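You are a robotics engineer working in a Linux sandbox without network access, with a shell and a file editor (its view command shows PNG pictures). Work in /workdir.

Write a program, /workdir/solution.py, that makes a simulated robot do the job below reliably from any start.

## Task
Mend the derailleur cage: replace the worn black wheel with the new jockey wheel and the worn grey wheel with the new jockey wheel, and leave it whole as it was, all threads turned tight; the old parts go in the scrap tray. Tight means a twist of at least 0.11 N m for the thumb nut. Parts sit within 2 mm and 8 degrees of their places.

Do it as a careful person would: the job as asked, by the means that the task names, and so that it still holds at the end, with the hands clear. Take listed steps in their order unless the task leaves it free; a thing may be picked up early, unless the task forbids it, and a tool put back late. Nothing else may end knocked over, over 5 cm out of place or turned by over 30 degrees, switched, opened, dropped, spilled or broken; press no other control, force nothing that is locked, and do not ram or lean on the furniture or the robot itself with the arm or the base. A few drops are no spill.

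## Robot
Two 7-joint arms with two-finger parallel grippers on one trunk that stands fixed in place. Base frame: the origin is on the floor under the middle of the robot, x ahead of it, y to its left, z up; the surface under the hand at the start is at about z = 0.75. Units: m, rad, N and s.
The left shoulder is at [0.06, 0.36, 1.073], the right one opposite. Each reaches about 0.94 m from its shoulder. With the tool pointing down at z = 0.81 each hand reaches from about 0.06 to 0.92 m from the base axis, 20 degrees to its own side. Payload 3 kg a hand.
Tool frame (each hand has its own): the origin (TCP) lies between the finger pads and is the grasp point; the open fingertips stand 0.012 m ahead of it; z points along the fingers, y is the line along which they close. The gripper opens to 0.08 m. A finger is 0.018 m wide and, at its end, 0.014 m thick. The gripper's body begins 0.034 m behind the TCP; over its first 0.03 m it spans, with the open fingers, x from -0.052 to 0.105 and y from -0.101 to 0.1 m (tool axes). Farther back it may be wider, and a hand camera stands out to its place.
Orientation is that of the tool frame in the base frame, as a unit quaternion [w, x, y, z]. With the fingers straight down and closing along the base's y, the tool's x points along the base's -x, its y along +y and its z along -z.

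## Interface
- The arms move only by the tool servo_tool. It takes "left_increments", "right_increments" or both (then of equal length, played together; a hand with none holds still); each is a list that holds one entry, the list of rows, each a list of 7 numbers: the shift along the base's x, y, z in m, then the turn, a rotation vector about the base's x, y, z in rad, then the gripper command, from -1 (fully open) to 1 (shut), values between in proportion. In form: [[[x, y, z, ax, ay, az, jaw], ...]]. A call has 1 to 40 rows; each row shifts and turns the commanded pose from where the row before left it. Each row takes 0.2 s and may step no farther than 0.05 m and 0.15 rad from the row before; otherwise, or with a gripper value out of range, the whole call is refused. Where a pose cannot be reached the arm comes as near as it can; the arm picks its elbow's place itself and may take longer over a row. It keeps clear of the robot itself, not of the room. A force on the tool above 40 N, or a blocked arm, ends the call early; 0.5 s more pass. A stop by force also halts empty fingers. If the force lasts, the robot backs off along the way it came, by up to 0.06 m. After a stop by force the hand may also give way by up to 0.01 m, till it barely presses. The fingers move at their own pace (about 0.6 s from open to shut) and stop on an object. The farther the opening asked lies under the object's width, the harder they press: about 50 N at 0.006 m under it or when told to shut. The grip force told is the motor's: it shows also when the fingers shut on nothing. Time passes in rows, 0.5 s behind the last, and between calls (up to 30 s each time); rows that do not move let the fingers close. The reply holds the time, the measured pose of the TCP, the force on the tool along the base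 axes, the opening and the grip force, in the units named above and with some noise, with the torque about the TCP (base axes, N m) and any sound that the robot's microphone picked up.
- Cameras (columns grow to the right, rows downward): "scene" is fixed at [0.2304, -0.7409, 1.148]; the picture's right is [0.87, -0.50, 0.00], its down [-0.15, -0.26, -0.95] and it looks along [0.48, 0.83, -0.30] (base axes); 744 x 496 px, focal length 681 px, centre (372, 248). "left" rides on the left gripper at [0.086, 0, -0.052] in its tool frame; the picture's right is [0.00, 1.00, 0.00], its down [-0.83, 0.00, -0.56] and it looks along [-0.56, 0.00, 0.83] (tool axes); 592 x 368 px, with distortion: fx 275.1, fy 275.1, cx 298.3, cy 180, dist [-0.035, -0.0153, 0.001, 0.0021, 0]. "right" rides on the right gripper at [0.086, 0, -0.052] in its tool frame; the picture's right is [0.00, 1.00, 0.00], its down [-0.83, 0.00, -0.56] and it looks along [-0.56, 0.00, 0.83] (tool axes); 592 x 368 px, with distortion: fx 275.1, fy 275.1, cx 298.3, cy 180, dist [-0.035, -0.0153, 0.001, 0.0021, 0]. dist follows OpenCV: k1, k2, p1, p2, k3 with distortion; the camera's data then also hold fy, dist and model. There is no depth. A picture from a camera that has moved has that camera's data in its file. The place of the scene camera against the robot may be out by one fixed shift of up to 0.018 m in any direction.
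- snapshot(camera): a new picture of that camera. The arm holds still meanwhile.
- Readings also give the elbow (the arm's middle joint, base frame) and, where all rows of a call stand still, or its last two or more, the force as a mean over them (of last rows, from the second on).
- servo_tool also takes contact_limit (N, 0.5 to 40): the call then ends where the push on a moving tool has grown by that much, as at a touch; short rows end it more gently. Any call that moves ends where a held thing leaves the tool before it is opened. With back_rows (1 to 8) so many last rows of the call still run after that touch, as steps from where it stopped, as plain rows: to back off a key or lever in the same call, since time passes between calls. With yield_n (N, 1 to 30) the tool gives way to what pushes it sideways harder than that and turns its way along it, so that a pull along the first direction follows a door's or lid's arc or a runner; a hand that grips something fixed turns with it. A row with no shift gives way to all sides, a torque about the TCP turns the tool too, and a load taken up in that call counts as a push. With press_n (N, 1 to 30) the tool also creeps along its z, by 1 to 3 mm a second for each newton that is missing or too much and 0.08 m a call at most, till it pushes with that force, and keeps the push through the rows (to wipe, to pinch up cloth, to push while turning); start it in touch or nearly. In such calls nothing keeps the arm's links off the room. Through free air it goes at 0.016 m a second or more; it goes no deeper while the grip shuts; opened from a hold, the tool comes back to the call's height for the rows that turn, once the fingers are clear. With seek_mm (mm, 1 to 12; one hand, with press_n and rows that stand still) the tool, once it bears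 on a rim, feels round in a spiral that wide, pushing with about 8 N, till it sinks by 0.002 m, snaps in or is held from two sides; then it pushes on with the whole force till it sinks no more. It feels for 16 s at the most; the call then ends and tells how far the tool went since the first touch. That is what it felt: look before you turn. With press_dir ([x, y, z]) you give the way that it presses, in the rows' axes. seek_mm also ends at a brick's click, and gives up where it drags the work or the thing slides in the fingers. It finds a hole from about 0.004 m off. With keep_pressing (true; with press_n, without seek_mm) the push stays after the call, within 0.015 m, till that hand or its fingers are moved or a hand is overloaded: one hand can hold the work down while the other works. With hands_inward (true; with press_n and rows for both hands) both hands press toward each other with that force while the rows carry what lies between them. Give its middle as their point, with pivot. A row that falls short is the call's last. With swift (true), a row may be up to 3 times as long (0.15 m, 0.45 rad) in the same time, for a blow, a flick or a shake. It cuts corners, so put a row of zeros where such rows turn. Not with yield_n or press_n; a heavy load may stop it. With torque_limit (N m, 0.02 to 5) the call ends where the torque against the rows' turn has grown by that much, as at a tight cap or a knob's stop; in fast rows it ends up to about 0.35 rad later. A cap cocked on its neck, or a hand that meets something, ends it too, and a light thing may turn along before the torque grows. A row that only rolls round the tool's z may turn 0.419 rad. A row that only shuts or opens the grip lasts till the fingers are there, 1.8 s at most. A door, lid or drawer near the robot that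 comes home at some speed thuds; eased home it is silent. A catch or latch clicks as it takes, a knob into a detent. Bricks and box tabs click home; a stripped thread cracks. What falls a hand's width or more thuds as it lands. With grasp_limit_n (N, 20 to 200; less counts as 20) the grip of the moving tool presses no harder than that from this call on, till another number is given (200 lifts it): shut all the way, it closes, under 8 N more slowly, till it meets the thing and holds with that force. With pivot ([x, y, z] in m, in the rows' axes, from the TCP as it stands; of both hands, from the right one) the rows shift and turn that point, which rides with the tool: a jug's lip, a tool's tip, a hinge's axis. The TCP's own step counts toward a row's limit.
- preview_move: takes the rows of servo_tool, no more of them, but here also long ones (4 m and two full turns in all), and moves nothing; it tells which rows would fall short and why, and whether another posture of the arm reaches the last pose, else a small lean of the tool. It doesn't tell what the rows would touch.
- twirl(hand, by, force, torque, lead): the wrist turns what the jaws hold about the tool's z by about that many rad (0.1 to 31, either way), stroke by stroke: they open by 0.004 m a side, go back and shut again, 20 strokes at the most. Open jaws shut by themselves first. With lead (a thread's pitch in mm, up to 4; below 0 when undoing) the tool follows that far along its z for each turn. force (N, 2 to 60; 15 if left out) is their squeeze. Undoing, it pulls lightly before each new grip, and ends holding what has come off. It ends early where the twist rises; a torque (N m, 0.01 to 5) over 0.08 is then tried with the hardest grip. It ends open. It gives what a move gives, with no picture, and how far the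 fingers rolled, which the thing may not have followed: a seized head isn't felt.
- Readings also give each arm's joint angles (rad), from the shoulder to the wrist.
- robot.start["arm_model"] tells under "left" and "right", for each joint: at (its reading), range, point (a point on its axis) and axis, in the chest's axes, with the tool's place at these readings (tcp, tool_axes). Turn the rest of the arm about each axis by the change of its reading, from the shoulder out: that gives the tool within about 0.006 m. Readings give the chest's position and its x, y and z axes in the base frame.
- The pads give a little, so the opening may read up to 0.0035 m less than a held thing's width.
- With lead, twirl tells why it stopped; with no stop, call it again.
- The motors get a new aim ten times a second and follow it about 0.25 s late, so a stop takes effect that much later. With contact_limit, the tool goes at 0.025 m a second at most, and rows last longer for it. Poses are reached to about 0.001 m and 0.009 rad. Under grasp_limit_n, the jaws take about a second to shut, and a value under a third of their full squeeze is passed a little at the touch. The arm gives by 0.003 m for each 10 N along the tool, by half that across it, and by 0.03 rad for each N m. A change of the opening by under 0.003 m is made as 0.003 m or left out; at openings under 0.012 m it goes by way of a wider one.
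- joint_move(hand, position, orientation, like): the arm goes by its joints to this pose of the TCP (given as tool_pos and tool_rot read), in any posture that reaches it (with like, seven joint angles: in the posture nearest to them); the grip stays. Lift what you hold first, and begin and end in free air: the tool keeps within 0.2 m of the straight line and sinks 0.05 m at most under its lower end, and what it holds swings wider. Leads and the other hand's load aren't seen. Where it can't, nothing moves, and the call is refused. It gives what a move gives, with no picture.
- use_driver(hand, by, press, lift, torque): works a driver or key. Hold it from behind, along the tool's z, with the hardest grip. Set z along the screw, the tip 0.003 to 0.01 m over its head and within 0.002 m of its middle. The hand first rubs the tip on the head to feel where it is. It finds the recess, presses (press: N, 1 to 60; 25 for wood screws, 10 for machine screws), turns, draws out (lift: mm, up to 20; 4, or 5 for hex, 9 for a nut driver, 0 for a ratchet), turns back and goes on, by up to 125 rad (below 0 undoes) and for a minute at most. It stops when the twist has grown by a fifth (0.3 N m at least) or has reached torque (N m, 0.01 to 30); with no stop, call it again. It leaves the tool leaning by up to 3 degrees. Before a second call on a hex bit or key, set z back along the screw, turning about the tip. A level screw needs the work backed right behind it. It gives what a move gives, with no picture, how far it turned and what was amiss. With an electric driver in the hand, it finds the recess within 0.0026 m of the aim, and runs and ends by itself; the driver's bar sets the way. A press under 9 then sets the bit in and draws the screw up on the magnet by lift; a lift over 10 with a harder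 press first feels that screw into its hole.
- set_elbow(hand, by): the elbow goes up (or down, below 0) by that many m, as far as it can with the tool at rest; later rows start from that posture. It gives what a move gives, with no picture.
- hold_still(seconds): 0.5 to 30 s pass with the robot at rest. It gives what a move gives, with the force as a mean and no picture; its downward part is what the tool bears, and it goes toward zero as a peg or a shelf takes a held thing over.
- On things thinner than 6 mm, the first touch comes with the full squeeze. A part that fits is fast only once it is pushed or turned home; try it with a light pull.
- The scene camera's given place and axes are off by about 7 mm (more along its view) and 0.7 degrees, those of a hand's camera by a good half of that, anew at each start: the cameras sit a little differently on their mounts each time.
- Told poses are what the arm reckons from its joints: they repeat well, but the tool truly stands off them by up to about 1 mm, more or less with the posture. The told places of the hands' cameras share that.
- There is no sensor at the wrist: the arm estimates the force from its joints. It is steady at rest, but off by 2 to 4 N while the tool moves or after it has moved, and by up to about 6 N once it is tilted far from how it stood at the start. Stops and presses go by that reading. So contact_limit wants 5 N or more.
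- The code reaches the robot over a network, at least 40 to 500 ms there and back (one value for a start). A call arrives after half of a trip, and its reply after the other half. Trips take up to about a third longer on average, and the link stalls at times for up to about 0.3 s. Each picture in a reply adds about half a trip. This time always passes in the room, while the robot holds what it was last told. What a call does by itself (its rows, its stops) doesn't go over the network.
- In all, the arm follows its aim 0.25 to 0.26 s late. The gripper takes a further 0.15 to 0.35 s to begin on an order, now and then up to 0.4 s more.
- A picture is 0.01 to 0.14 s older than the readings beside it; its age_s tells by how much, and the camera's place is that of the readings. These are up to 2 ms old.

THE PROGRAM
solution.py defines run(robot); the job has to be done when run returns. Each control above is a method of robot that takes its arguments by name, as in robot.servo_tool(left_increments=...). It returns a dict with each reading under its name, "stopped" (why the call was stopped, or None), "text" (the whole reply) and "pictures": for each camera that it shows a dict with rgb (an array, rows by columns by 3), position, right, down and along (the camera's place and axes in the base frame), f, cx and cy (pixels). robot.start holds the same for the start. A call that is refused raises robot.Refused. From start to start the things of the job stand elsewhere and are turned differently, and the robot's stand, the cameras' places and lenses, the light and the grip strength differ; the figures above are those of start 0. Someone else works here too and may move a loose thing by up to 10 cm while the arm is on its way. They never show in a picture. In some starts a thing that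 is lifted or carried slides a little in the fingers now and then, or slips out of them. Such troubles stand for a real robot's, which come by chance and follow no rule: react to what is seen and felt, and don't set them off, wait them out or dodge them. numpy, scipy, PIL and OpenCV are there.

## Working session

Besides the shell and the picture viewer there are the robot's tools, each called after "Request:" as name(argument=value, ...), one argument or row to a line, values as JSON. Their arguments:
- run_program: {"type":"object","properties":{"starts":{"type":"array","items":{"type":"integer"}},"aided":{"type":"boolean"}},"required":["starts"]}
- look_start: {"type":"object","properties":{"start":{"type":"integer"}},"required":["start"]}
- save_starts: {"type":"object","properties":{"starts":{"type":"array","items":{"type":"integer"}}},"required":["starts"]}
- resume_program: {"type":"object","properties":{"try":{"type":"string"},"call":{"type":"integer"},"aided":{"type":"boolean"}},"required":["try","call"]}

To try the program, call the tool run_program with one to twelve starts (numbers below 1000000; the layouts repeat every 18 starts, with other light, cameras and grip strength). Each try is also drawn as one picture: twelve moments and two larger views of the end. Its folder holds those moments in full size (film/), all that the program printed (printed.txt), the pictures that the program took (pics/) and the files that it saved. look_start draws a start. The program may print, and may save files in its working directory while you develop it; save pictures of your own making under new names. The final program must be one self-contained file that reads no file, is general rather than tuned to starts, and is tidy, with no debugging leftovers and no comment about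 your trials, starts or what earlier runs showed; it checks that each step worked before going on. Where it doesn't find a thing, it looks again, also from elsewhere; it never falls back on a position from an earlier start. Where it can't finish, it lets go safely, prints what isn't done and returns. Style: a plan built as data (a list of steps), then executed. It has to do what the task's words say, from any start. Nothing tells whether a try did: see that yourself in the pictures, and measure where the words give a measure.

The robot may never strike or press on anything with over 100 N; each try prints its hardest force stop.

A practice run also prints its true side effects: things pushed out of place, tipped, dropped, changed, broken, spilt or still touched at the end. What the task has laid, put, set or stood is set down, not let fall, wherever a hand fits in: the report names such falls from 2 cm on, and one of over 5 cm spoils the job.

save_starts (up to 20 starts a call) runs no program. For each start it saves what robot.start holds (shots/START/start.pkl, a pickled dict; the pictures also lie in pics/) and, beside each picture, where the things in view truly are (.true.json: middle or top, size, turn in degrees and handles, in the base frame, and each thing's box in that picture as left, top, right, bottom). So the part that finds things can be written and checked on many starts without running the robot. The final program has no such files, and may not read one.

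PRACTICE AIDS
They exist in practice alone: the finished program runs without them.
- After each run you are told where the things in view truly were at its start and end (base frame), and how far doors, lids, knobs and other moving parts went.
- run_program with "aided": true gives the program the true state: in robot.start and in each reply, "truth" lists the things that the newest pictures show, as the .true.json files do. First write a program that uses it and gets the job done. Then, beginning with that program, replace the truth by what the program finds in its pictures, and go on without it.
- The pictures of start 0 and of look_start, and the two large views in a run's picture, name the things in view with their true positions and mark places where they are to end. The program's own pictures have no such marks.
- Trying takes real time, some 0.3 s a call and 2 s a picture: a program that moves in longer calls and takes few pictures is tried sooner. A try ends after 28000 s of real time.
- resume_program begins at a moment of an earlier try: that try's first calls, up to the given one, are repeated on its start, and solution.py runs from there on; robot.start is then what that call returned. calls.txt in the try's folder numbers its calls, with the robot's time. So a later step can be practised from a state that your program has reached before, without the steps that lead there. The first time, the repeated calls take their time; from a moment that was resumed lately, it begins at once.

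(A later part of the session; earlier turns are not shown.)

Request:
run_program(
  starts=[2,7,11,16,1,5,13,15],
  aided=true,
)

```text
start 2: the program ran to its end; ended at 788 s after 360 calls; force stops 0; side effects: none; picture: runs/009_start2/film.png
truly, at the start (base frame, m): rear derailleur middle [0.676, 0.017, 0.789], turned -142.0 degrees; new jockey wheel middle [0.912, 0.196, 0.771], turned -130.0 degrees; new jockey wheel middle [0.852, 0.126, 0.771], turned -130.0 degrees; cage plate middle [0.676, 0.017, 0.817], turned -142.0 degrees; thumb nut middle [0.705, 0.04, 0.823], turned -142.0 degrees; thumb nut middle [0.647, -0.006, 0.823], turned -142.0 degrees; worn black wheel middle [0.705, 0.04, 0.81], turned -142.0 degrees; worn grey wheel middle [0.647, -0.006, 0.81], turned -142.0 degrees; scrap tray top [0.547, -0.127, 0.754], turned -120.0 degrees; scrap tray middle [0.547, -0.127, 0.764], turned -120.0 degrees; derailleur leaflet middle [0.628, -0.408, 0.883], turned -118.0 degrees; pliers handle middle [0.839, -0.228, 0.755], turned to -0.0 degrees (shut -6.0, open 32.0); pliers middle [0.83, -0.227, 0.755], turned -120.0 degrees; box spanner middle [0.89, -0.15, 0.767], turned -102.0 degrees
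truly, at the end (base frame, m): rear derailleur middle [0.675, 0.016, 0.789], turned -142.0 degrees; new jockey wheel middle [0.646, -0.006, 0.81], turned -44.0 degrees; new jockey wheel middle [0.703, 0.039, 0.81], turned -126.0 degrees; cage plate middle [0.675, 0.017, 0.817], turned -142.0 degrees; thumb nut middle [0.704, 0.039, 0.823], turned 84.0 degrees; thumb nut middle [0.646, -0.006, 0.823], turned 85.0 degrees; worn black wheel middle [0.521, -0.133, 0.758], turned 157.0 degrees; worn grey wheel middle [0.573, -0.123, 0.758], turned 174.0 degrees; scrap tray top [0.547, -0.127, 0.754], turned -120.0 degrees; spare pedal middle [0.258, -0.544, 0.761], turned -34.0 degrees; pedal middle [0.354, -0.6, 0.761], turned -20.0 degrees; derailleur leaflet middle [0.628, -0.408, 0.883], turned -118.0 degrees; spare pedal platform middle [0.227, -0.59, 0.761], turned to 0.0 degrees (shut 0.0, open 360.0); pedal platform middle [0.335, -0.652, 0.761], turned to 0.0 degrees (shut 0.0, open 360.0); grease brush middle [0.42, -0.704, 0.756], turned -117.0 degrees
truly, parts that move: pliers handle turns from -6 (shut) to 32 (open) degrees: -0 at the start, -0 to -0 on the way, -0 at the end; spare pedal platform turns from 0 (shut) to 360 (open) degrees: 0 at the start, 0 to 0 on the way, 0 at the end; pedal platform turns from 0 (shut) to 360 (open) degrees: 0 at the start, 0 to 0 on the way, 0 at the end; fifth length of chain turns from -100 (shut) to 100 (open) degrees: -0 at the start, -0 to -0 on the way, -0 at the end; fourth length of chain turns from -100 (shut) to 100 (open) degrees: 0 at the start, 0 to 0 on the way, 0 at the end; sixth length of chain turns from -100 (shut) to 100 (open) degrees: -0 at the start, -0 to -0 on the way, -0 at the end; third length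 of chain turns from -100 (shut) to 100 (open) degrees: -0 at the start, -0 to -0 on the way, -0 at the end; eighth length of chain turns from -100 (shut) to 100 (open) degrees: 0 at the start, 0 to 0 on the way, 0 at the end
The cage is mended and the worn wheels are in the scrap tray.

start 7: the program ran to its end; ended at 980 s after 381 calls; force stops 0; side effects: none; picture: runs/009_start7/film.png
truly, at the start (base frame, m): rear derailleur middle [0.547, -0.112, 0.789], turned -85.0 degrees; new jockey wheel middle [0.744, 0.2, 0.771], turned -99.0 degrees; new jockey wheel middle [0.73, 0.109, 0.771], turned -99.0 degrees; cage plate middle [0.547, -0.112, 0.817], turned -85.0 degrees; thumb nut middle [0.544, -0.075, 0.823], turned -85.0 degrees; thumb nut middle [0.551, -0.149, 0.823], turned -85.0 degrees; worn black wheel middle [0.544, -0.076, 0.81], turned -85.0 degrees; worn grey wheel middle [0.551, -0.149, 0.81], turned -85.0 degrees; scrap tray top [0.703, -0.141, 0.754], turned 79.0 degrees; jockey wheel board middle [0.653, 0.168, 0.76], turned -99.0 degrees; derailleur leaflet middle [0.649, -0.562, 0.883], turned -95.0 degrees; scrap tray middle [0.703, -0.141, 0.764], turned 79.0 degrees; derailleur cage middle [1.002, 0.335, 0.876], turned to -0.0 degrees (shut 0.0, open 70.0)
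truly, at the end (base frame, m): rear derailleur middle [0.548, -0.112, 0.789], turned -85.0 degrees; new jockey wheel middle [0.551, -0.149, 0.81], turned -134.0 degrees; new jockey wheel middle [0.544, -0.075, 0.81], turned -117.0 degrees; cage plate middle [0.548, -0.111, 0.817], turned -84.0 degrees; thumb nut middle [0.544, -0.075, 0.823], turned 135.0 degrees; thumb nut middle [0.551, -0.149, 0.823], turned 98.0 degrees; worn black wheel middle [0.72, -0.162, 0.758], turned 177.0 degrees; worn grey wheel middle [0.688, -0.118, 0.758], turned -167.0 degrees; scrap tray top [0.704, -0.14, 0.754], turned 79.0 degrees; derailleur leaflet middle [0.649, -0.562, 0.883], turned -95.0 degrees
truly, parts that move: derailleur cage turns from 0 (shut) to 70 (open) degrees: -0 at the start, -0 to -0 on the way, -0 at the end; pliers handle turns from -6 (shut) to 32 (open) degrees: -0 at the start, -0 to -0 on the way, -0 at the end; second length of chain turns from -100 (shut) to 100 (open) degrees: -0 at the start, -0 to -0 on the way, -0 at the end; third length of chain turns from -100 (shut) to 100 (open) degrees: -0 at the start, -0 to -0 on the way, -0 at the end; fourth length of chain turns from -100 (shut) to 100 (open) degrees: 0 at the start, 0 to 0 on the way, 0 at the end; fifth length of chain turns from -100 (shut) to 100 (open) degrees: -0 at the start, -0 to -0 on the way, -0 at the end; sixth length of chain turns from -100 (shut) to 100 (open) degrees: -0 at the start, -0 to -0 on the way, -0 at the end; eighteenth length of chain turns from -100 (shut) to 100 (open) degrees: 0 at the start, 0 to 0 on the way, 0 at the end
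The cage is mended and the worn wheels are in the scrap tray.

start 11: the program ran to its end; ended at 885 s after 382 calls; force stops 0; side effects: none; picture: runs/009_start11/film.png
truly, at the start (base frame, m): rear derailleur middle [0.632, 0.016, 0.789], turned -22.0 degrees; new jockey wheel middle [0.727, 0.289, 0.771], turned -83.0 degrees; new jockey wheel middle [0.737, 0.197, 0.771], turned -83.0 degrees; cage plate middle [0.632, 0.016, 0.817], turned -22.0 degrees; thumb nut middle [0.598, 0.03, 0.823], turned -22.0 degrees; thumb nut middle [0.666, 0.002, 0.823], turned -22.0 degrees; worn black wheel middle [0.598, 0.03, 0.81], turned -22.0 degrees; worn grey wheel middle [0.667, 0.002, 0.81], turned -22.0 degrees; scrap tray top [0.55, -0.238, 0.754], turned -92.0 degrees; scrap tray middle [0.55, -0.238, 0.764], turned -92.0 degrees; jockey wheel board middle [0.648, 0.234, 0.76], turned -83.0 degrees; derailleur leaflet middle [0.762, -0.447, 0.883], turned -85.0 degrees; derailleur cage middle [0.934, 0.479, 0.876], turned to -0.0 degrees (shut 0.0, open 70.0); pliers handle middle [0.855, -0.188, 0.755], turned to -0.0 degrees (shut -6.0, open 32.0); pliers middle [0.847, -0.192, 0.755], turned -92.0 degrees; box spanner middle [0.863, -0.096, 0.767], turned -74.0 degrees
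truly, at the end (base frame, m): rear derailleur middle [0.631, 0.016, 0.789], turned -22.0 degrees; new jockey wheel middle [0.665, 0.001, 0.81], turned -104.0 degrees; new jockey wheel middle [0.597, 0.029, 0.81], turned -104.0 degrees; cage plate middle [0.631, 0.016, 0.817], turned -22.0 degrees; thumb nut middle [0.597, 0.03, 0.823], turned -158.0 degrees; thumb nut middle [0.665, 0.002, 0.823], turned -155.0 degrees; worn black wheel middle [0.532, -0.22, 0.758], turned 23.0 degrees; worn grey wheel middle [0.569, -0.256, 0.758], turned -157.0 degrees; scrap tray top [0.55, -0.239, 0.754], turned -92.0 degrees
truly, parts that move: derailleur cage turns from 0 (shut) to 70 (open) degrees: -0 at the start, -0 to -0 on the way, -0 at the end; pliers handle turns from -6 (shut) to 32 (open) degrees: -0 at the start, -0 to -0 on the way, -0 at the end; ninth length of chain turns from -100 (shut) to 100 (open) degrees: -0 at the start, -0 to -0 on the way, -0 at the end; third length of chain turns from -100 (shut) to 100 (open) degrees: -0 at the start, -0 to -0 on the way, -0 at the end; second length of chain turns from -100 (shut) to 100 (open) degrees: -0 at the start, -0 to -0 on the way, -0 at the end; fourth length of chain turns from -100 (shut) to 100 (open) degrees: 0 at the start, 0 to 0 on the way, 0 at the end; eighteenth length of chain turns from -100 (shut) to 100 (open) degrees: 0 at the start, 0 to 0 on the way, 0 at the end; nineteenth length of chain turns from -100 (shut) to 100 (open) degrees: 0 at the start, 0 to 0 on the way, 0 at the end
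The cage is mended and the worn wheels are in the scrap tray.

start 16: the program ran to its end; ended at 529 s after 261 calls; force stops 1, the hardest at 40 N; side effects: none; picture: runs/009_start16/film.png
truly, at the start (base frame, m): rear derailleur middle [0.651, -0.008, 0.789], turned -113.0 degrees; new jockey wheel middle [0.784, 0.315, 0.771], turned -83.0 degrees; new jockey wheel middle [0.794, 0.223, 0.771], turned -83.0 degrees; cage plate middle [0.651, -0.008, 0.817], turned -113.0 degrees; thumb nut middle [0.666, 0.025, 0.823], turned -113.0 degrees; thumb nut middle [0.636, -0.042, 0.823], turned -113.0 degrees; worn black wheel middle [0.665, 0.025, 0.81], turned -113.0 degrees; worn grey wheel middle [0.636, -0.043, 0.81], turned -113.0 degrees; scrap tray top [0.638, -0.224, 0.754], turned -90.0 degrees; scrap tray middle [0.638, -0.224, 0.764], turned -90.0 degrees; jockey wheel board middle [0.705, 0.259, 0.76], turned -83.0 degrees; derailleur leaflet middle [0.861, -0.422, 0.883], turned -92.0 degrees; pliers handle middle [0.941, -0.164, 0.755], turned to -0.0 degrees (shut -6.0, open 32.0); pliers middle [0.933, -0.168, 0.755], turned -90.0 degrees
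truly, at the end (base frame, m): rear derailleur middle [0.651, -0.009, 0.789], turned -113.0 degrees; new jockey wheel middle [0.661, 0.081, 0.762], turned 174.0 degrees; worn black wheel middle [0.657, -0.241, 0.758], turned 156.0 degrees; worn grey wheel middle [0.636, -0.043, 0.81], turned -113.0 degrees; scrap tray top [0.638, -0.224, 0.754], turned -90.0 degrees
truly, parts that move: pliers handle turns from -6 (shut) to 32 (open) degrees: -0 at the start, -0 to -0 on the way, -0 at the end; second length of chain turns from -100 (shut) to 100 (open) degrees: -0 at the start, -0 to -0 on the way, -0 at the end; third length of chain turns from -100 (shut) to 100 (open) degrees: -0 at the start, -0 to -0 on the way, -0 at the end; fourth length of chain turns from -100 (shut) to 100 (open) degrees: 0 at the start, 0 to 0 on the way, 0 at the end; fifth length of chain turns from -100 (shut) to 100 (open) degrees: -0 at the start, -0 to -0 on the way, -0 at the end; sixteenth length of chain turns from -100 (shut) to 100 (open) degrees: -0 at the start, -0 to -0 on the way, -0 at the end; sixth length of chain turns from -100 (shut) to 100 (open) degrees: -0 at the start, -0 to -0 on the way, -0 at the end; derailleur cage turns from 0 (shut) to 70 (open) degrees: -0 at the start, -0 to -0 on the way, -0 at the end
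Trying to fit a new wheel in its place: the first new wheel is not at its place.
Trying to fit a new wheel in its place: the fingers do not get down to the first new wheel.
Trying to fit a new wheel in its place: the fingers do not get down to the first new wheel.
Trying to fit a new wheel in its place: the fingers do not get down to the first new wheel.
Trying to fit a new wheel in its place: the fingers do not get down to the first new wheel.
Trying to fit a new wheel in its place: the fingers did not close on the first new wheel.
Trying to fit a new wheel in its place: the fingers do not get down to the first new wheel.
Trying to fit a new wheel in its place: the fingers do not get down to the first new wheel.
Not done: fit a new wheel in its place; scrap the worn grey wheel; fit a new wheel in its place; put the plate back; set the first nut on its stud; tighten the first nut; set the second nut on its stud; tighten the second nut; take the hands clear.

start 1: the program ran to its end; ended at 787 s after 357 calls; force stops 0; side effects: none; picture: runs/009_start1/film.png
truly, at the start (base frame, m): rear derailleur middle [0.748, 0.1, 0.789], turned -76.0 degrees; new jockey wheel middle [0.753, 0.389, 0.771], turned -92.0 degrees; new jockey wheel middle [0.75, 0.297, 0.771], turned -92.0 degrees; cage plate middle [0.748, 0.1, 0.817], turned -76.0 degrees; thumb nut middle [0.739, 0.136, 0.823], turned -76.0 degrees; thumb nut middle [0.757, 0.064, 0.823], turned -76.0 degrees; worn black wheel middle [0.739, 0.135, 0.81], turned -76.0 degrees; worn grey wheel middle [0.757, 0.063, 0.81], turned -76.0 degrees; scrap tray top [0.649, -0.089, 0.754], turned -87.0 degrees; scrap tray middle [0.649, -0.089, 0.764], turned -87.0 degrees; derailleur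 leaflet middle [0.857, -0.311, 0.883], turned -87.0 degrees; jockey wheel board middle [0.667, 0.347, 0.76], turned -92.0 degrees
truly, at the end (base frame, m): rear derailleur middle [0.747, 0.1, 0.789], turned -76.0 degrees; new jockey wheel middle [0.756, 0.063, 0.81], turned -158.0 degrees; new jockey wheel middle [0.738, 0.135, 0.81], turned -174.0 degrees; cage plate middle [0.748, 0.099, 0.817], turned -76.0 degrees; thumb nut middle [0.738, 0.136, 0.823], turned 125.0 degrees; thumb nut middle [0.756, 0.064, 0.823], turned 123.0 degrees; worn black wheel middle [0.628, -0.07, 0.758], turned -5.0 degrees; worn grey wheel middle [0.67, -0.099, 0.758], turned -21.0 degrees; scrap tray top [0.648, -0.085, 0.754], turned -87.0 degrees
truly, parts that move: pliers handle turns from -6 (shut) to 32 (open) degrees: -0 at the start, -0 to -0 on the way, -0 at the end; ninth length of chain turns from -100 (shut) to 100 (open) degrees: -0 at the start, -0 to -0 on the way, -0 at the end; third length of chain turns from -100 (shut) to 100 (open) degrees: -0 at the start, -0 to -0 on the way, -0 at the end; second length of chain turns from -100 (shut) to 100 (open) degrees: -0 at the start, -0 to -0 on the way, -0 at the end; fourth length of chain turns from -100 (shut) to 100 (open) degrees: 0 at the start, 0 to 0 on the way, 0 at the end; fifth length of chain turns from -100 (shut) to 100 (open) degrees: -0 at the start, -0 to -0 on the way, -0 at the end; sixth length of chain turns from -100 (shut) to 100 (open) degrees: -0 at the start, -0 to -0 on the way, -0 at the end; eighth length of chain turns from -100 (shut) to 100 (open) degrees: 0 at the start, 0 to 0 on the way, 0 at the end
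The cage is mended and the worn wheels are in the scrap tray.

start 5: the program ran to its end; ended at 814 s after 358 calls; force stops 1, the hardest at 40 N; side effects: none; picture: runs/009_start5/film.png
truly, at the start (base frame, m): rear derailleur middle [0.731, 0.151, 0.789], turned -55.0 degrees; new jockey wheel middle [0.753, 0.477, 0.771], turned -83.0 degrees; new jockey wheel middle [0.764, 0.385, 0.771], turned -83.0 degrees; cage plate middle [0.731, 0.151, 0.817], turned -55.0 degrees; thumb nut middle [0.71, 0.182, 0.823], turned -55.0 degrees; thumb nut middle [0.752, 0.121, 0.823], turned -55.0 degrees; worn black wheel middle [0.71, 0.181, 0.81], turned -55.0 degrees; worn grey wheel middle [0.753, 0.121, 0.81], turned -55.0 degrees; scrap tray top [0.673, -0.063, 0.754], turned -84.0 degrees; scrap tray middle [0.673, -0.063, 0.764], turned -84.0 degrees; derailleur leaflet middle [0.918, -0.243, 0.883], turned -81.0 degrees; jockey wheel board middle [0.674, 0.421, 0.76], turned -83.0 degrees
truly, at the end (base frame, m): rear derailleur middle [0.731, 0.151, 0.789], turned -55.0 degrees; new jockey wheel middle [0.752, 0.121, 0.81], turned -136.0 degrees; new jockey wheel middle [0.709, 0.181, 0.81], turned -153.0 degrees; cage plate middle [0.732, 0.151, 0.817], turned -55.0 degrees; thumb nut middle [0.71, 0.182, 0.823], turned 173.0 degrees; thumb nut middle [0.752, 0.121, 0.823], turned -174.0 degrees; worn black wheel middle [0.653, -0.046, 0.758], turned 15.0 degrees; worn grey wheel middle [0.696, -0.077, 0.758], turned -18.0 degrees; scrap tray top [0.673, -0.062, 0.754], turned -84.0 degrees
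truly, parts that move: pliers handle turns from -6 (shut) to 32 (open) degrees: -0 at the start, -0 to -0 on the way, -0 at the end; ninth length of chain turns from -100 (shut) to 100 (open) degrees: -0 at the start, -0 to -0 on the way, -0 at the end; eighth length of chain turns from -100 (shut) to 100 (open) degrees: 0 at the start, 0 to 0 on the way, 0 at the end; second length of chain turns from -100 (shut) to 100 (open) degrees: -0 at the start, -0 to -0 on the way, -0 at the end; third length of chain turns from -100 (shut) to 100 (open) degrees: -0 at the start, -0 to -0 on the way, -0 at the end; fourth length of chain turns from -100 (shut) to 100 (open) degrees: 0 at the start, 0 to 0 on the way, 0 at the end; derailleur cage turns from 0 (shut) to 70 (open) degrees: -0 at the start, -0 to -0 on the way, -0 at the end; fifth length of chain turns from -100 (shut) to 100 (open) degrees: -0 at the start, -0 to -0 on the way, -0 at the end
The cage is mended and the worn wheels are in the scrap tray.

start 13: the program ran to its end; ended at 434 s after 217 calls; force stops 0; side effects: none; picture: runs/009_start13/film.png
truly, at the start (base frame, m): rear derailleur middle [0.547, 0.02, 0.789], turned -114.0 degrees; new jockey wheel middle [0.659, 0.301, 0.771], turned -103.0 degrees; new jockey wheel middle [0.638, 0.211, 0.771], turned -103.0 degrees; cage plate middle [0.547, 0.02, 0.817], turned -114.0 degrees; thumb nut middle [0.562, 0.054, 0.823], turned -114.0 degrees; thumb nut middle [0.532, -0.014, 0.823], turned -114.0 degrees; worn black wheel middle [0.562, 0.053, 0.81], turned -114.0 degrees; worn grey wheel middle [0.532, -0.014, 0.81], turned -114.0 degrees; scrap tray top [0.528, -0.177, 0.754], turned -88.0 degrees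; scrap tray middle [0.528, -0.177, 0.764], turned -88.0 degrees; jockey wheel board middle [0.566, 0.277, 0.76], turned -103.0 degrees; derailleur leaflet middle [0.744, -0.403, 0.883], turned -88.0 degrees; derailleur cage middle [0.858, 0.566, 0.876], turned to -0.0 degrees (shut 0.0, open 70.0); pliers handle middle [0.829, -0.105, 0.755], turned to -0.0 degrees (shut -6.0, open 32.0); pliers middle [0.821, -0.109, 0.755], turned -88.0 degrees
truly, at the end (base frame, m): rear derailleur middle [0.547, 0.02, 0.789], turned -114.0 degrees; new jockey wheel middle [0.659, 0.301, 0.771], turned -103.0 degrees; new jockey wheel middle [0.638, 0.211, 0.771], turned -103.0 degrees; cage plate middle [0.515, 0.289, 0.772], turned -104.0 degrees; thumb nut middle [0.472, 0.298, 0.764], turned 165.0 degrees; thumb nut middle [0.489, 0.357, 0.764], turned 164.0 degrees; worn black wheel middle [0.463, 0.246, 0.763], turned 11.0 degrees; worn grey wheel middle [0.531, -0.014, 0.81], turned -114.0 degrees; scrap tray top [0.528, -0.177, 0.754], turned -88.0 degrees; spare pedal middle [0.509, -0.684, 0.761], turned -2.0 degrees; jockey wheel board middle [0.566, 0.276, 0.76], turned -103.0 degrees
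truly, parts that move: derailleur cage turns from 0 (shut) to 70 (open) degrees: -0 at the start, -0 to -0 on the way, -0 at the end; pliers handle turns from -6 (shut) to 32 (open) degrees: -0 at the start, -0 to -0 on the way, -0 at the end; third length of chain turns from -100 (shut) to 100 (open) degrees: -0 at the start, -0 to -0 on the way, -0 at the end; second length of chain turns from -100 (shut) to 100 (open) degrees: -0 at the start, -0 to -0 on the way, -0 at the end; fourth length of chain turns from -100 (shut) to 100 (open) degrees: 0 at the start, 0 to 0 on the way, 0 at the end; fifth length of chain turns from -100 (shut) to 100 (open) degrees: -0 at the start, -0 to -0 on the way, -0 at the end; sixth length of chain turns from -100 (shut) to 100 (open) degrees: -0 at the start, -0 to -0 on the way, -0 at the end; nineteenth length of chain turns from -100 (shut) to 100 (open) degrees: 0 at the start, 0 to 0 on the way, 0 at the end
Trying to scrap the worn black wheel: the left hand did not arrive: it fell short.
Trying to scrap the worn black wheel: the left hand did not arrive: it fell short.
Trying to scrap the worn black wheel: the left hand did not arrive: it fell short.
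Trying to scrap the worn black wheel: the left hand did not arrive: it fell short.
Trying to scrap the worn black wheel: the left hand did not arrive: it fell short.
Trying to scrap the worn black wheel: the left hand did not arrive: it fell short.
Trying to scrap the worn black wheel: the left hand did not arrive: it fell short.
Trying to scrap the worn black wheel: the left hand did not arrive: it fell short.
Not done: scrap the worn black wheel; fit a new wheel in its place; scrap the worn grey wheel; fit a new wheel in its place; put the plate back; set the first nut on its stud; tighten the first nut; set the second nut on its stud; tighten the second nut; take the hands clear.

start 15: the program ran to its end; ended at 730 s after 358 calls; force stops 0; side effects: none; picture: runs/009_start15/film.png
truly, at the start (base frame, m): rear derailleur middle [0.66, 0.181, 0.789], turned -137.0 degrees; new jockey wheel middle [0.641, 0.447, 0.771], turned -85.0 degrees; new jockey wheel middle [0.649, 0.355, 0.771], turned -85.0 degrees; cage plate middle [0.661, 0.181, 0.817], turned -137.0 degrees; thumb nut middle [0.688, 0.206, 0.823], turned -137.0 degrees; thumb nut middle [0.633, 0.156, 0.823], turned -137.0 degrees; worn black wheel middle [0.687, 0.206, 0.81], turned -137.0 degrees; worn grey wheel middle [0.633, 0.155, 0.81], turned -137.0 degrees; scrap tray top [0.601, -0.03, 0.754], turned -78.0 degrees; scrap tray middle [0.601, -0.03, 0.764], turned -78.0 degrees; jockey wheel board middle [0.56, 0.394, 0.76], turned -85.0 degrees; derailleur leaflet middle [0.873, -0.196, 0.883], turned -77.0 degrees
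truly, at the end (base frame, m): rear derailleur middle [0.66, 0.18, 0.789], turned -137.0 degrees; new jockey wheel middle [0.633, 0.154, 0.81], turned -121.0 degrees; new jockey wheel middle [0.687, 0.205, 0.81], turned -104.0 degrees; cage plate middle [0.661, 0.181, 0.817], turned -137.0 degrees; thumb nut middle [0.687, 0.205, 0.823], turned 85.0 degrees; thumb nut middle [0.633, 0.155, 0.823], turned 77.0 degrees; worn black wheel middle [0.578, -0.016, 0.758], turned -159.0 degrees; worn grey wheel middle [0.623, -0.041, 0.758], turned -144.0 degrees; scrap tray top [0.601, -0.029, 0.754], turned -78.0 degrees; jockey wheel board middle [0.56, 0.394, 0.76], turned -85.0 degrees
truly, parts that move: pliers handle turns from -6 (shut) to 32 (open) degrees: -0 at the start, -0 to -0 on the way, -0 at the end; ninth length of chain turns from -100 (shut) to 100 (open) degrees: -0 at the start, -0 to -0 on the way, -0 at the end; second length of chain turns from -100 (shut) to 100 (open) degrees: -0 at the start, -0 to -0 on the way, -0 at the end; third length of chain turns from -100 (shut) to 100 (open) degrees: -0 at the start, -0 to -0 on the way, -0 at the end; fourth length of chain turns from -100 (shut) to 100 (open) degrees: 0 at the start, 0 to 0 on the way, 0 at the end; fifth length of chain turns from -100 (shut) to 100 (open) degrees: -0 at the start, -0 to -0 on the way, -0 at the end; sixth length of chain turns from -100 (shut) to 100 (open) degrees: -0 at the start, -0 to -0 on the way, -0 at the end; seventh length of chain turns from -100 (shut) to 100 (open) degrees: 0 at the start, 0 to 0 on the way, 0 at the end
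The cage is mended and the worn wheels are in the scrap tray.
```

```bash
cd /workdir; ./summ.sh 009 | uniq -f2 | cut -c1-170
```

```text
--- runs/009_start1 == end (t787)
   #162 seek [0.7375 0.1364 0.8137]it sank and bears again, or is held from
   #208 seek [0.7566 0.0638 0.8142]it sank and bears again, or is held from
   nip 12 deg
--- runs/009_start11 == end (t885)
   #164 seek [0.5969 0.03   0.8159]it sank and bears again, or is held from
   #174  find cage: OK [0.6306 0.0192 0.75  ] yaw-22.0 tilt0.0 ERR[-1.4  3.2] dyaw-0.0  [*0.85/214 *0.85/214 *0.85/214 *0.85/214] 0.2s
   #229 seek [0.6658 0.0023 0.8137]it sank and bears again, or is held from
   nip 12 deg
--- runs/009_start13 == end (t434)
   #135 !! Trying to scrap the worn black wheel: the left hand did not arrive: it fell short.
   #142  hold worn black wheel: off[-0.2282 -0.4412  8.1007] [0.5855 0.2706 0.8373] yaw10.4 tilt0.1 ERR[-7.5 -5.4  1. ] dyaw-5.6  0.5s
   #157 !! Trying to scrap the worn black wheel: the left hand did not arrive: it fell short.
   #208  hold worn black wheel: off[ 0.3558 -0.4348 10.2455] [0.5844 0.2715 0.8353] yaw10.3 tilt0.2 ERR[-4.6 -3.4  2. ] dyaw-0.7  0.5s
   #217 !! Not done: scrap the worn black wheel; fit a new wheel in its place; scrap the worn grey wheel; fit a new wheel in its place; put the plate back; se
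--- runs/009_start15 == end (t730)
   nip 12 deg
   #316 seek [0.6316 0.1554 0.8365]it sank and bears again, or is held from
   nip 6 deg
--- runs/009_start16 == end (t529)
   #176  hold first new wheel: off[0.2501 0.4288 8.7006] [0.6655 0.0252 0.8638] yaw-146.2 tilt0.3 ERR[ 4.5 -9.8  0.5] dyaw-8.2  0.5s
   #184 seek [0.6666 0.0285 0.8225]it sank and bears again, or is held from
   #192 !! Trying to fit a new wheel in its place: the first new wheel is not at its place.
   #201 !! Trying to fit a new wheel in its place: the fingers do not get down to the first new wheel.
   #237  stopped in row 1 (left hand): the force on the tool passed its limit at 40 N (the readings are from after the stop); the commanded pose is 
   #237 !! Trying to fit a new wheel in its place: the fingers did not close on the first new wheel.
   #247 !! Trying to fit a new wheel in its place: the fingers do not get down to the first new wheel.
   #261 !! Not done: fit a new wheel in its place; scrap the worn grey wheel; fit a new wheel in its place; put the plate back; set the first nut on its stud;
--- runs/009_start2 == end (t788)
   #167 seek [0.7024 0.0398 0.8144]it sank and bears again, or is held from
   nip 10 deg
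--- runs/009_start5 == end (t814)
   #143  stopped in row 1 (left hand): the force on the tool passed its limit at 40 N (the readings are from after the stop); the commanded pose is 
   #166 seek [0.7094 0.1811 0.8142]it sank and bears again, or is held from
   #255  hold first nut: off[ 0.3619  0.074  17.76  ] [0.7111 0.1814 0.8795] yaw-103.6 tilt0.2 ERR[ 0.1 -0.6 -2.5] dyaw69.4  0.3s
   nip 11 deg
   #317 seek [0.7522 0.1205 0.8371]it sank and bears again, or is held from
   nip 9 deg
--- runs/009_start7 == end (t980)
   #129  find cage: OK [ 0.547  -0.1172  0.75  ] yaw-84.5 tilt0.0 ERR[-1.  -5.2] dyaw0.5  [0.38/88 *0.73/188 *0.74/190 *0.74/190] 0.3s
   #210  find worn grey wheel: OK [ 0.6861 -0.1182  0.7575] yaw-167.9 tilt0.0 ERR[-1.9 -0.2  4.2] dyaw-0.9  [*0.85/171 *0.85/171 *0.85/169 *0.85/169] 0.2s
   #231 seek [ 0.5505 -0.1487  0.8155]it sank and bears again, or is held from
   nip 0 deg
```

```bash
cd /workdir && cat > seg.sh <<'E'
#!/bin/sh
# seg.sh RUN FROM TO
awk -v a=$2 -v b=$3 '/^  #/{n=substr($1,2)+0} n>=a&&n<=b' /workdir/runs/$1/log.txt | sed -E "s/\{'contact_limit': 7\}/CL/; s/stopped in row ([0-9]+) \((left|right) hand\): /r\1 /; s/the force on the tool changed.*/touch/; s/\{'grasp_limit_n': ([0-9]+)\}/G\1/; s/\{'press_n[^}]*\}/SEEK/; s/ Tz[-0-9.]+//; s/ a-?0.00 / /; s/ +/ /g; s/\(true yaw/(/" | cut -c1-${4:-190}
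E
chmod +x seg.sh; ./seg.sh 009_start1 156 166; echo; ./seg.sh 009_start5 138 145; echo;  ./seg.sh 009_start13 126 143; echo; ./seg.sh 009_start16 166 186
```

```text
 #156 t354 l 5r d[ 35. 28.5 -30.2] -> [0.7391 0.1357 0.8721] yaw-0.90 tilt0.00 w0.0479 F[-0.6 0.7 -1.2] j7 -0.545
 #157 snap left
 hold first new wheel: off[ 0.3462 -0.4418 6.771 ] [0.7385 0.1357 0.8653] yaw-174.1 tilt0.1 ERR[-1.5 0.7 1. ] dyaw-0.1 (-174.0 tilt3) 0.5s
 find cage: OK [0.7476 0.0997 0.75 ] yaw-75.9 tilt0.0 ERR[-0.4 -0.3] dyaw0.1 (-76.0 tilt0) [*0.86/133 *0.86/122 *0.86/133 *0.86/122] 0.2s
 #158 t356 l 2r d[ 0. -0.1 -1.5] -> [0.7391 0.1354 0.8704] yaw-0.91 tilt0.00 w0.0479 F[ 0. 1.7 -0.8] j7 -0.552
 #159 t358 l 7r d[ 0. 0. -33.6] CL -> [0.7391 0.1355 0.8371] yaw-0.91 tilt0.00 w0.0479 F[ 0.7 1.1 -1.5] j7 -0.548
 #160 t361 l 16r d[ 0. 0. -31.5] CL -> [0.7394 0.136 0.8226] yaw-0.91 tilt0.00 w0.0479 F[ 0.5 -0.4 0. ] j7 -0.548 STOP r10 touch
 #161 t362 l 9r d[ 0. 0. -17.] CL -> [0.7394 0.136 0.8226] yaw-0.91 tilt0.00 w0.0479 F[ 0.8 -0.6 0.1] j7 -0.548 STOP r4 touch
 #162 t367 l 3r d[0. 0. 0.] SEEK -> [0.7375 0.1364 0.8137] yaw-0.90 tilt0.01 w0.0479 F[-0.4 -0.3 -0.4] j7 -0.538 STOP r3 it sank and bears again, or is held from two sides; the commanded pos
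 #163 t369 l 5r d[ 0. 0. -8.1] CL -> [0.7376 0.1363 0.8137] yaw-0.90 tilt0.01 w0.0479 F[-0.1 0.4 -0.1] j7 -0.538 STOP r3 touch
 #164 t370 l 1r d[0. 0. 0.] -> [0.7376 0.1363 0.8137] yaw-0.90 tilt0.01 w0.0597 F[-0.1 0.4 -0.2] j7 -0.538
 #165 t371 l 2r d[ 0. 0. 30.] -> [0.7372 0.1363 0.8432] yaw-0.90 tilt0.01 w0.0597 F[ 0.3 1.8 -2.1] j7 -0.539
 #166 t372 l 2r d[ 1.3 -0.7 29.6] -> [0.7396 0.1353 0.8731] yaw-0.90 tilt0.01 w0.0597 F[ 0. 1. -0.6] j7 -0.539

 #138 snap left
 hold worn black wheel: off[-0.1943 -0.4659 8.2016] [ 0.6504 -0.0513 0.8358] yaw14.6 tilt0.3 ERR[-1.6 -1.3 -0.5] dyaw-0.4 (15.0 tilt0) 0.5s
 find tray: OK [ 0.6729 -0.0633 0.75 ] yaw-84.2 tilt0.0 ERR[-0.1 -0.3] dyaw-0.2 (-84.0 tilt0) [*0.99/84 *0.99/82 0.12/8 *0.99/84] 0.2s
 #139 t326 l 2r d[0.9 2.9 1. ] a-0.01 -> [ 0.6513 -0.0481 0.8453] yaw0.10 tilt0.01 w0.0465 F[-2.2 -1. -0.1] j7 0.738
 #140 t330 l 15r d[ 0. 0. -71.6] CL -> [ 0.6519 -0.0481 0.7741] yaw0.10 tilt0.01 w0.0465 F[0.4 0.5 1.2] j7 0.74
 #141 t332 l 8r d[ 0. 0. -15.4] CL -> [ 0.6522 -0.0484 0.7663] yaw0.10 tilt0.00 w0.0465 F[-2.2 1. 1.7] j7 0.735 STOP r8 touch
 #142 t334 l 4r d[ 0. 0. -7.6] CL -> [ 0.6518 -0.0483 0.7663] yaw0.10 tilt0.01 w0.0465 F[-1.5 -2.1 1.3] j7 0.733 STOP r4 touch
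 #143 t334 l 1r d[0. 0. 0.] -> [ 0.6519 -0.0482 0.7663] yaw0.10 tilt0.01 w0.0585 F[-1. -2.2 1.4] j7 0.733 STOP r1 the force on the tool passed its limit at 40 N (the readings are from after 
 #144 t336 l 2r d[ 0. 0. 30.] -> [ 0.652 -0.0483 0.7964] yaw0.10 tilt0.01 w0.0582 F[-1.1 -0.7 -1.7] j7 0.731
 #145 t337 l 3r d[-0.7 -0.1 48.6] -> [ 0.6515 -0.0482 0.8449] yaw0.10 tilt0.01 w0.0582 F[-1.1 -0.4 0.8] j7 0.73

 #126 t286 l 11r d[ 45.2 -245.2 28.2] a0.23 -> [0.5172 0.0541 0.9031] yaw-1.58 tilt0.00 w0.0597 F[ 0.5 1.2 -0.4] j7 -0.452
 #127 snap left
 #128 t288 l 5r d[ 44.9 -0.8 -30.3] -> [0.5621 0.0535 0.8731] yaw-1.58 tilt0.00 w0.0597 F[ 0.1 0.5 -1.2] j7 -0.476
 #129 snap left
 find cage: OK [0.5462 0.02 0.75 ] yaw-115.1 tilt0.0 ERR[-0.8 -0. ] dyaw-1.1 (-114.0 tilt0) [*0.74/361 *0.74/362 *0.73/361 *0.74/362] 0.3s
 find worn black wheel: OK [0.5618 0.0535 0.8058] yaw-115.0 tilt0.0 ERR[-0.2 0.5 0.5] dyaw-1.0 (-114.0 tilt0) [*0.72/139 *0.72/139 *0.72/140 *0.72/140] 0.2s
 grip worn black wheel: cost 3.6 left twist-1.03 lean0.00 stretch0.503 at[0.5618 0.0535 0.8148] 0.2s
 #130 t289 l 2r d[-0.3 0. -0.3] -> [0.562 0.0536 0.8732] yaw-1.58 tilt0.00 w0.0597 F[ 0.2 0.4 -1.2] j7 -0.476
 #131 t292 l 12r d[ 0. 0. -58.4] CL -> [0.5622 0.0539 0.8138] yaw-1.58 tilt0.00 w0.0597 F[1.7 1.2 1. ] j7 -0.391
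 #132 t294 l 1r d[0. 0. 0.] G200 -> [0.5617 0.0538 0.8139] yaw-1.58 tilt0.00 w0.0464 F[1.5 0.7 2.2] j7 -0.391
 #133 t296 l 7r d[ 0. 0. 25.] CL -> [0.5617 0.0538 0.8208] yaw-1.58 tilt0.00 w0.0464 F[0.5 0.7 1.8] j7 -0.396 STOP r4 touch
 #134 t297 l 5r d[ 0. 0. 18.1] CL -> [0.5617 0.0538 0.8388] yaw-1.58 tilt0.00 w0.0464 F[ 0.5 1.4 -0.4] j7 -0.408
 #135 t302 l 21r d[ -16.5 -168.1 36.2] a1.62 -> [ 0.5494 -0.0814 0.8758] yaw0.04 tilt0.01 w0.0464 F[-0.8 0.5 -1.1] j7 1.431
!! Trying to scrap the worn black wheel: the left hand did not arrive: it fell short.
 #136 t303 l 2r d[ 0. 0. 30.] -> [ 0.549 -0.0813 0.9047] yaw0.03 tilt0.01 w0.0464 F[-0.9 0.5 -0.7] j7 1.424
 #137 t304 l 4r d[ -3.8 -33. -29.7] -> [ 0.5491 -0.0813 0.9052] yaw0.03 tilt0.01 w0.0464 F[ 0. 1.2 -0.8] j7 1.424
!! Trying to scrap the worn black wheel: the left hand did not arrive: it fell short.
 #138 t305 l 2r d[ 0. 0. 30.] -> [ 0.5489 -0.0809 0.9355] yaw0.04 tilt0.00 w0.0464 F[0.2 0.5 0.2] j7 1.422
 #139 t308 l 16r d[ 9.8 388.9 -60.5] a0.57 -> [0.559 0.308 0.8743] yaw0.61 tilt0.00 w0.0456 F[-1.5 1.2 0.4] j7 1.559
 #140 snap left
 #141 t310 l 5r d[ 25.5 -36.9 -29.3] -> [0.585 0.2708 0.8454] yaw0.61 tilt0.00 w0.0456 F[ 0.2 0.5 -0.4] j7 1.597
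 #142 snap left
 hold worn black wheel: off[-0.2282 -0.4412 8.1007] [0.5855 0.2706 0.8373] yaw10.4 tilt0.1 ERR[-7.5 -5.4 1. ] dyaw-5.6 (16.0 tilt2) 0.5s
 find board: OK [0.5648 0.2765 0.75 ] yaw-104.2 tilt0.0 ERR[-1.2 -0.5] dyaw-1.2 (-103.0 tilt0) [*1.00/82 *1.00/81 *0.99/81 *1.00/81] 0.2s
 #143 t312 l 2r d[-1.2 1. -0.4] -> [0.5834 0.2723 0.8452] yaw0.61 tilt0.00 w0.0456 F[0.8 1.1 0.5] j7 1.597

 #166 snap left
 #167 t355 l 5r d[ -7.9 -44.6 -30.4] -> [0.793 0.2225 0.8445] yaw-0.18 tilt0.00 w0.0601 F[ 1.5 0.9 -0.7] j7 0.124
 #168 snap left
 find board: OK [0.7042 0.2609 0.75 ] yaw-83.9 tilt0.0 ERR[-0.8 1.9] dyaw-0.9 (-83.0 tilt0) [*1.00/100 *1.00/100 *0.99/95 *1.00/100] 0.2s
 find first new wheel: OK [0.7939 0.2236 0.7665] yaw-84.0 tilt0.0 ERR[-0.1 0.6 0.2] dyaw-1.0 (-83.0 tilt0) [*0.84/170 *0.83/168 *0.83/167 *0.83/169] 0.2s
 grip first new wheel: cost 0.3 left twist0.00 lean0.00 stretch0.665 at[0.7939 0.2236 0.7755] 0.2s
 #169 t357 l 2r d[0.9 1.1 0.5] -> [0.7936 0.2231 0.8453] yaw-0.18 tilt0.00 w0.0601 F[1.4 1. 0.2] j7 0.122
 #170 t360 l 14r d[ 0. 0. -69.8] CL -> [0.7935 0.2236 0.7753] yaw-0.18 tilt0.00 w0.0601 F[1.5 0.6 0.4] j7 0.124
 #171 t362 l 1r d[0. 0. 0.] G200 -> [0.794 0.2231 0.7752] yaw-0.18 tilt0.00 w0.0477 F[ 1.3 -0.8 0.3] j7 0.129
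 #172 t364 l 7r d[ 0. 0. 25.] CL -> [0.7943 0.2229 0.8006] yaw-0.18 tilt0.00 w0.0477 F[0.4 0.4 0.1] j7 0.127
 #173 t367 l 14r d[-172.1 -211.2 101.8] a-1.09 -> [0.6219 0.0116 0.9023] yaw-1.26 tilt0.00 w0.0462 F[-0.1 -0.7 0.4] j7 -0.471
 #174 snap left
 #175 t369 l 5r d[ 43.2 13.7 -29.8] -> [0.6651 0.0248 0.8725] yaw-1.26 tilt0.01 w0.0462 F[ 0.2 -1.5 -1.1] j7 -0.513
 #176 snap left
 hold first new wheel: off[0.2501 0.4288 8.7006] [0.6655 0.0252 0.8638] yaw-146.2 tilt0.3 ERR[ 4.5 -9.8 0.5] dyaw-8.2 (-138.0 tilt0) 0.5s
 find cage: OK [ 0.6505 -0.0081 0.75 ] yaw-114.2 tilt0.0 ERR[-0.5 0.9] dyaw-1.2 (-113.0 tilt0) [*0.78/202 *0.78/202 *0.78/202 *0.78/202] 0.2s
 #177 t370 l 2r d[0.2 0.5 0. ] a-0.01 -> [0.6655 0.0259 0.8724] yaw-1.28 tilt0.00 w0.0462 F[ 0.4 -2.1 -0.3] j7 -0.536
 #178 t372 l 7r d[ 0. 0. -33.7] CL -> [0.6653 0.0257 0.8386] yaw-1.28 tilt0.00 w0.0462 F[ 0.3 -1.7 -0.3] j7 -0.524
 #179 t373 l 2r d[-0. -0.4 0.1] -> [0.6654 0.0259 0.8388] yaw-1.28 tilt0.00 w0.0462 F[ 0.3 -1.8 -0.4] j7 -0.524
 #180 t374 l 2r d[-0.1 -0.6 -0.1] -> [0.6648 0.0252 0.8388] yaw-1.28 tilt0.01 w0.0462 F[ 0.8 -0.7 -1.2] j7 -0.515
 #181 t375 l 2r d[ 0.5 0.1 -0.1] -> [0.6655 0.0242 0.8388] yaw-1.28 tilt0.01 w0.0462 F[-0.2 -0.6 -1. ] j7 -0.515
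 #182 t377 l 16r d[ 0. 0. -31.3] CL -> [0.6664 0.0249 0.8357] yaw-1.28 tilt0.01 w0.0462 F[-0.6 -0.3 -1.5] j7 -0.517 STOP r5 touch
 #183 t378 l 15r d[ 0. 0. -28.2] CL -> [0.6661 0.0252 0.8353] yaw-1.28 tilt0.01 w0.0462 F[ 0.1 0.3 -1.4] j7 -0.517 STOP r4 touch
 #184 t385 l 3r d[0. 0. 0.] SEEK -> [0.6666 0.0285 0.8225] yaw-1.28 tilt0.00 w0.0454 F[0.5 0.7 0.6] j7 -0.52 STOP r3 it sank and bears again, or is held from two sides; the commanded pose is
 #185 t387 l 8r d[ 0. 0. -15.] CL -> [0.667 0.0295 0.8156] yaw-1.28 tilt0.01 w0.0449 F[ 0.6 1.2 -0.6] j7 -0.52 STOP r7 touch
 #186 t388 l 5r d[ 0. 0. -8.1] CL -> [0.6669 0.0293 0.8156] yaw-1.28 tilt0.00 w0.0449 F[ 0.2 1.2 -0.9] j7 -0.52 STOP r3 touch
```

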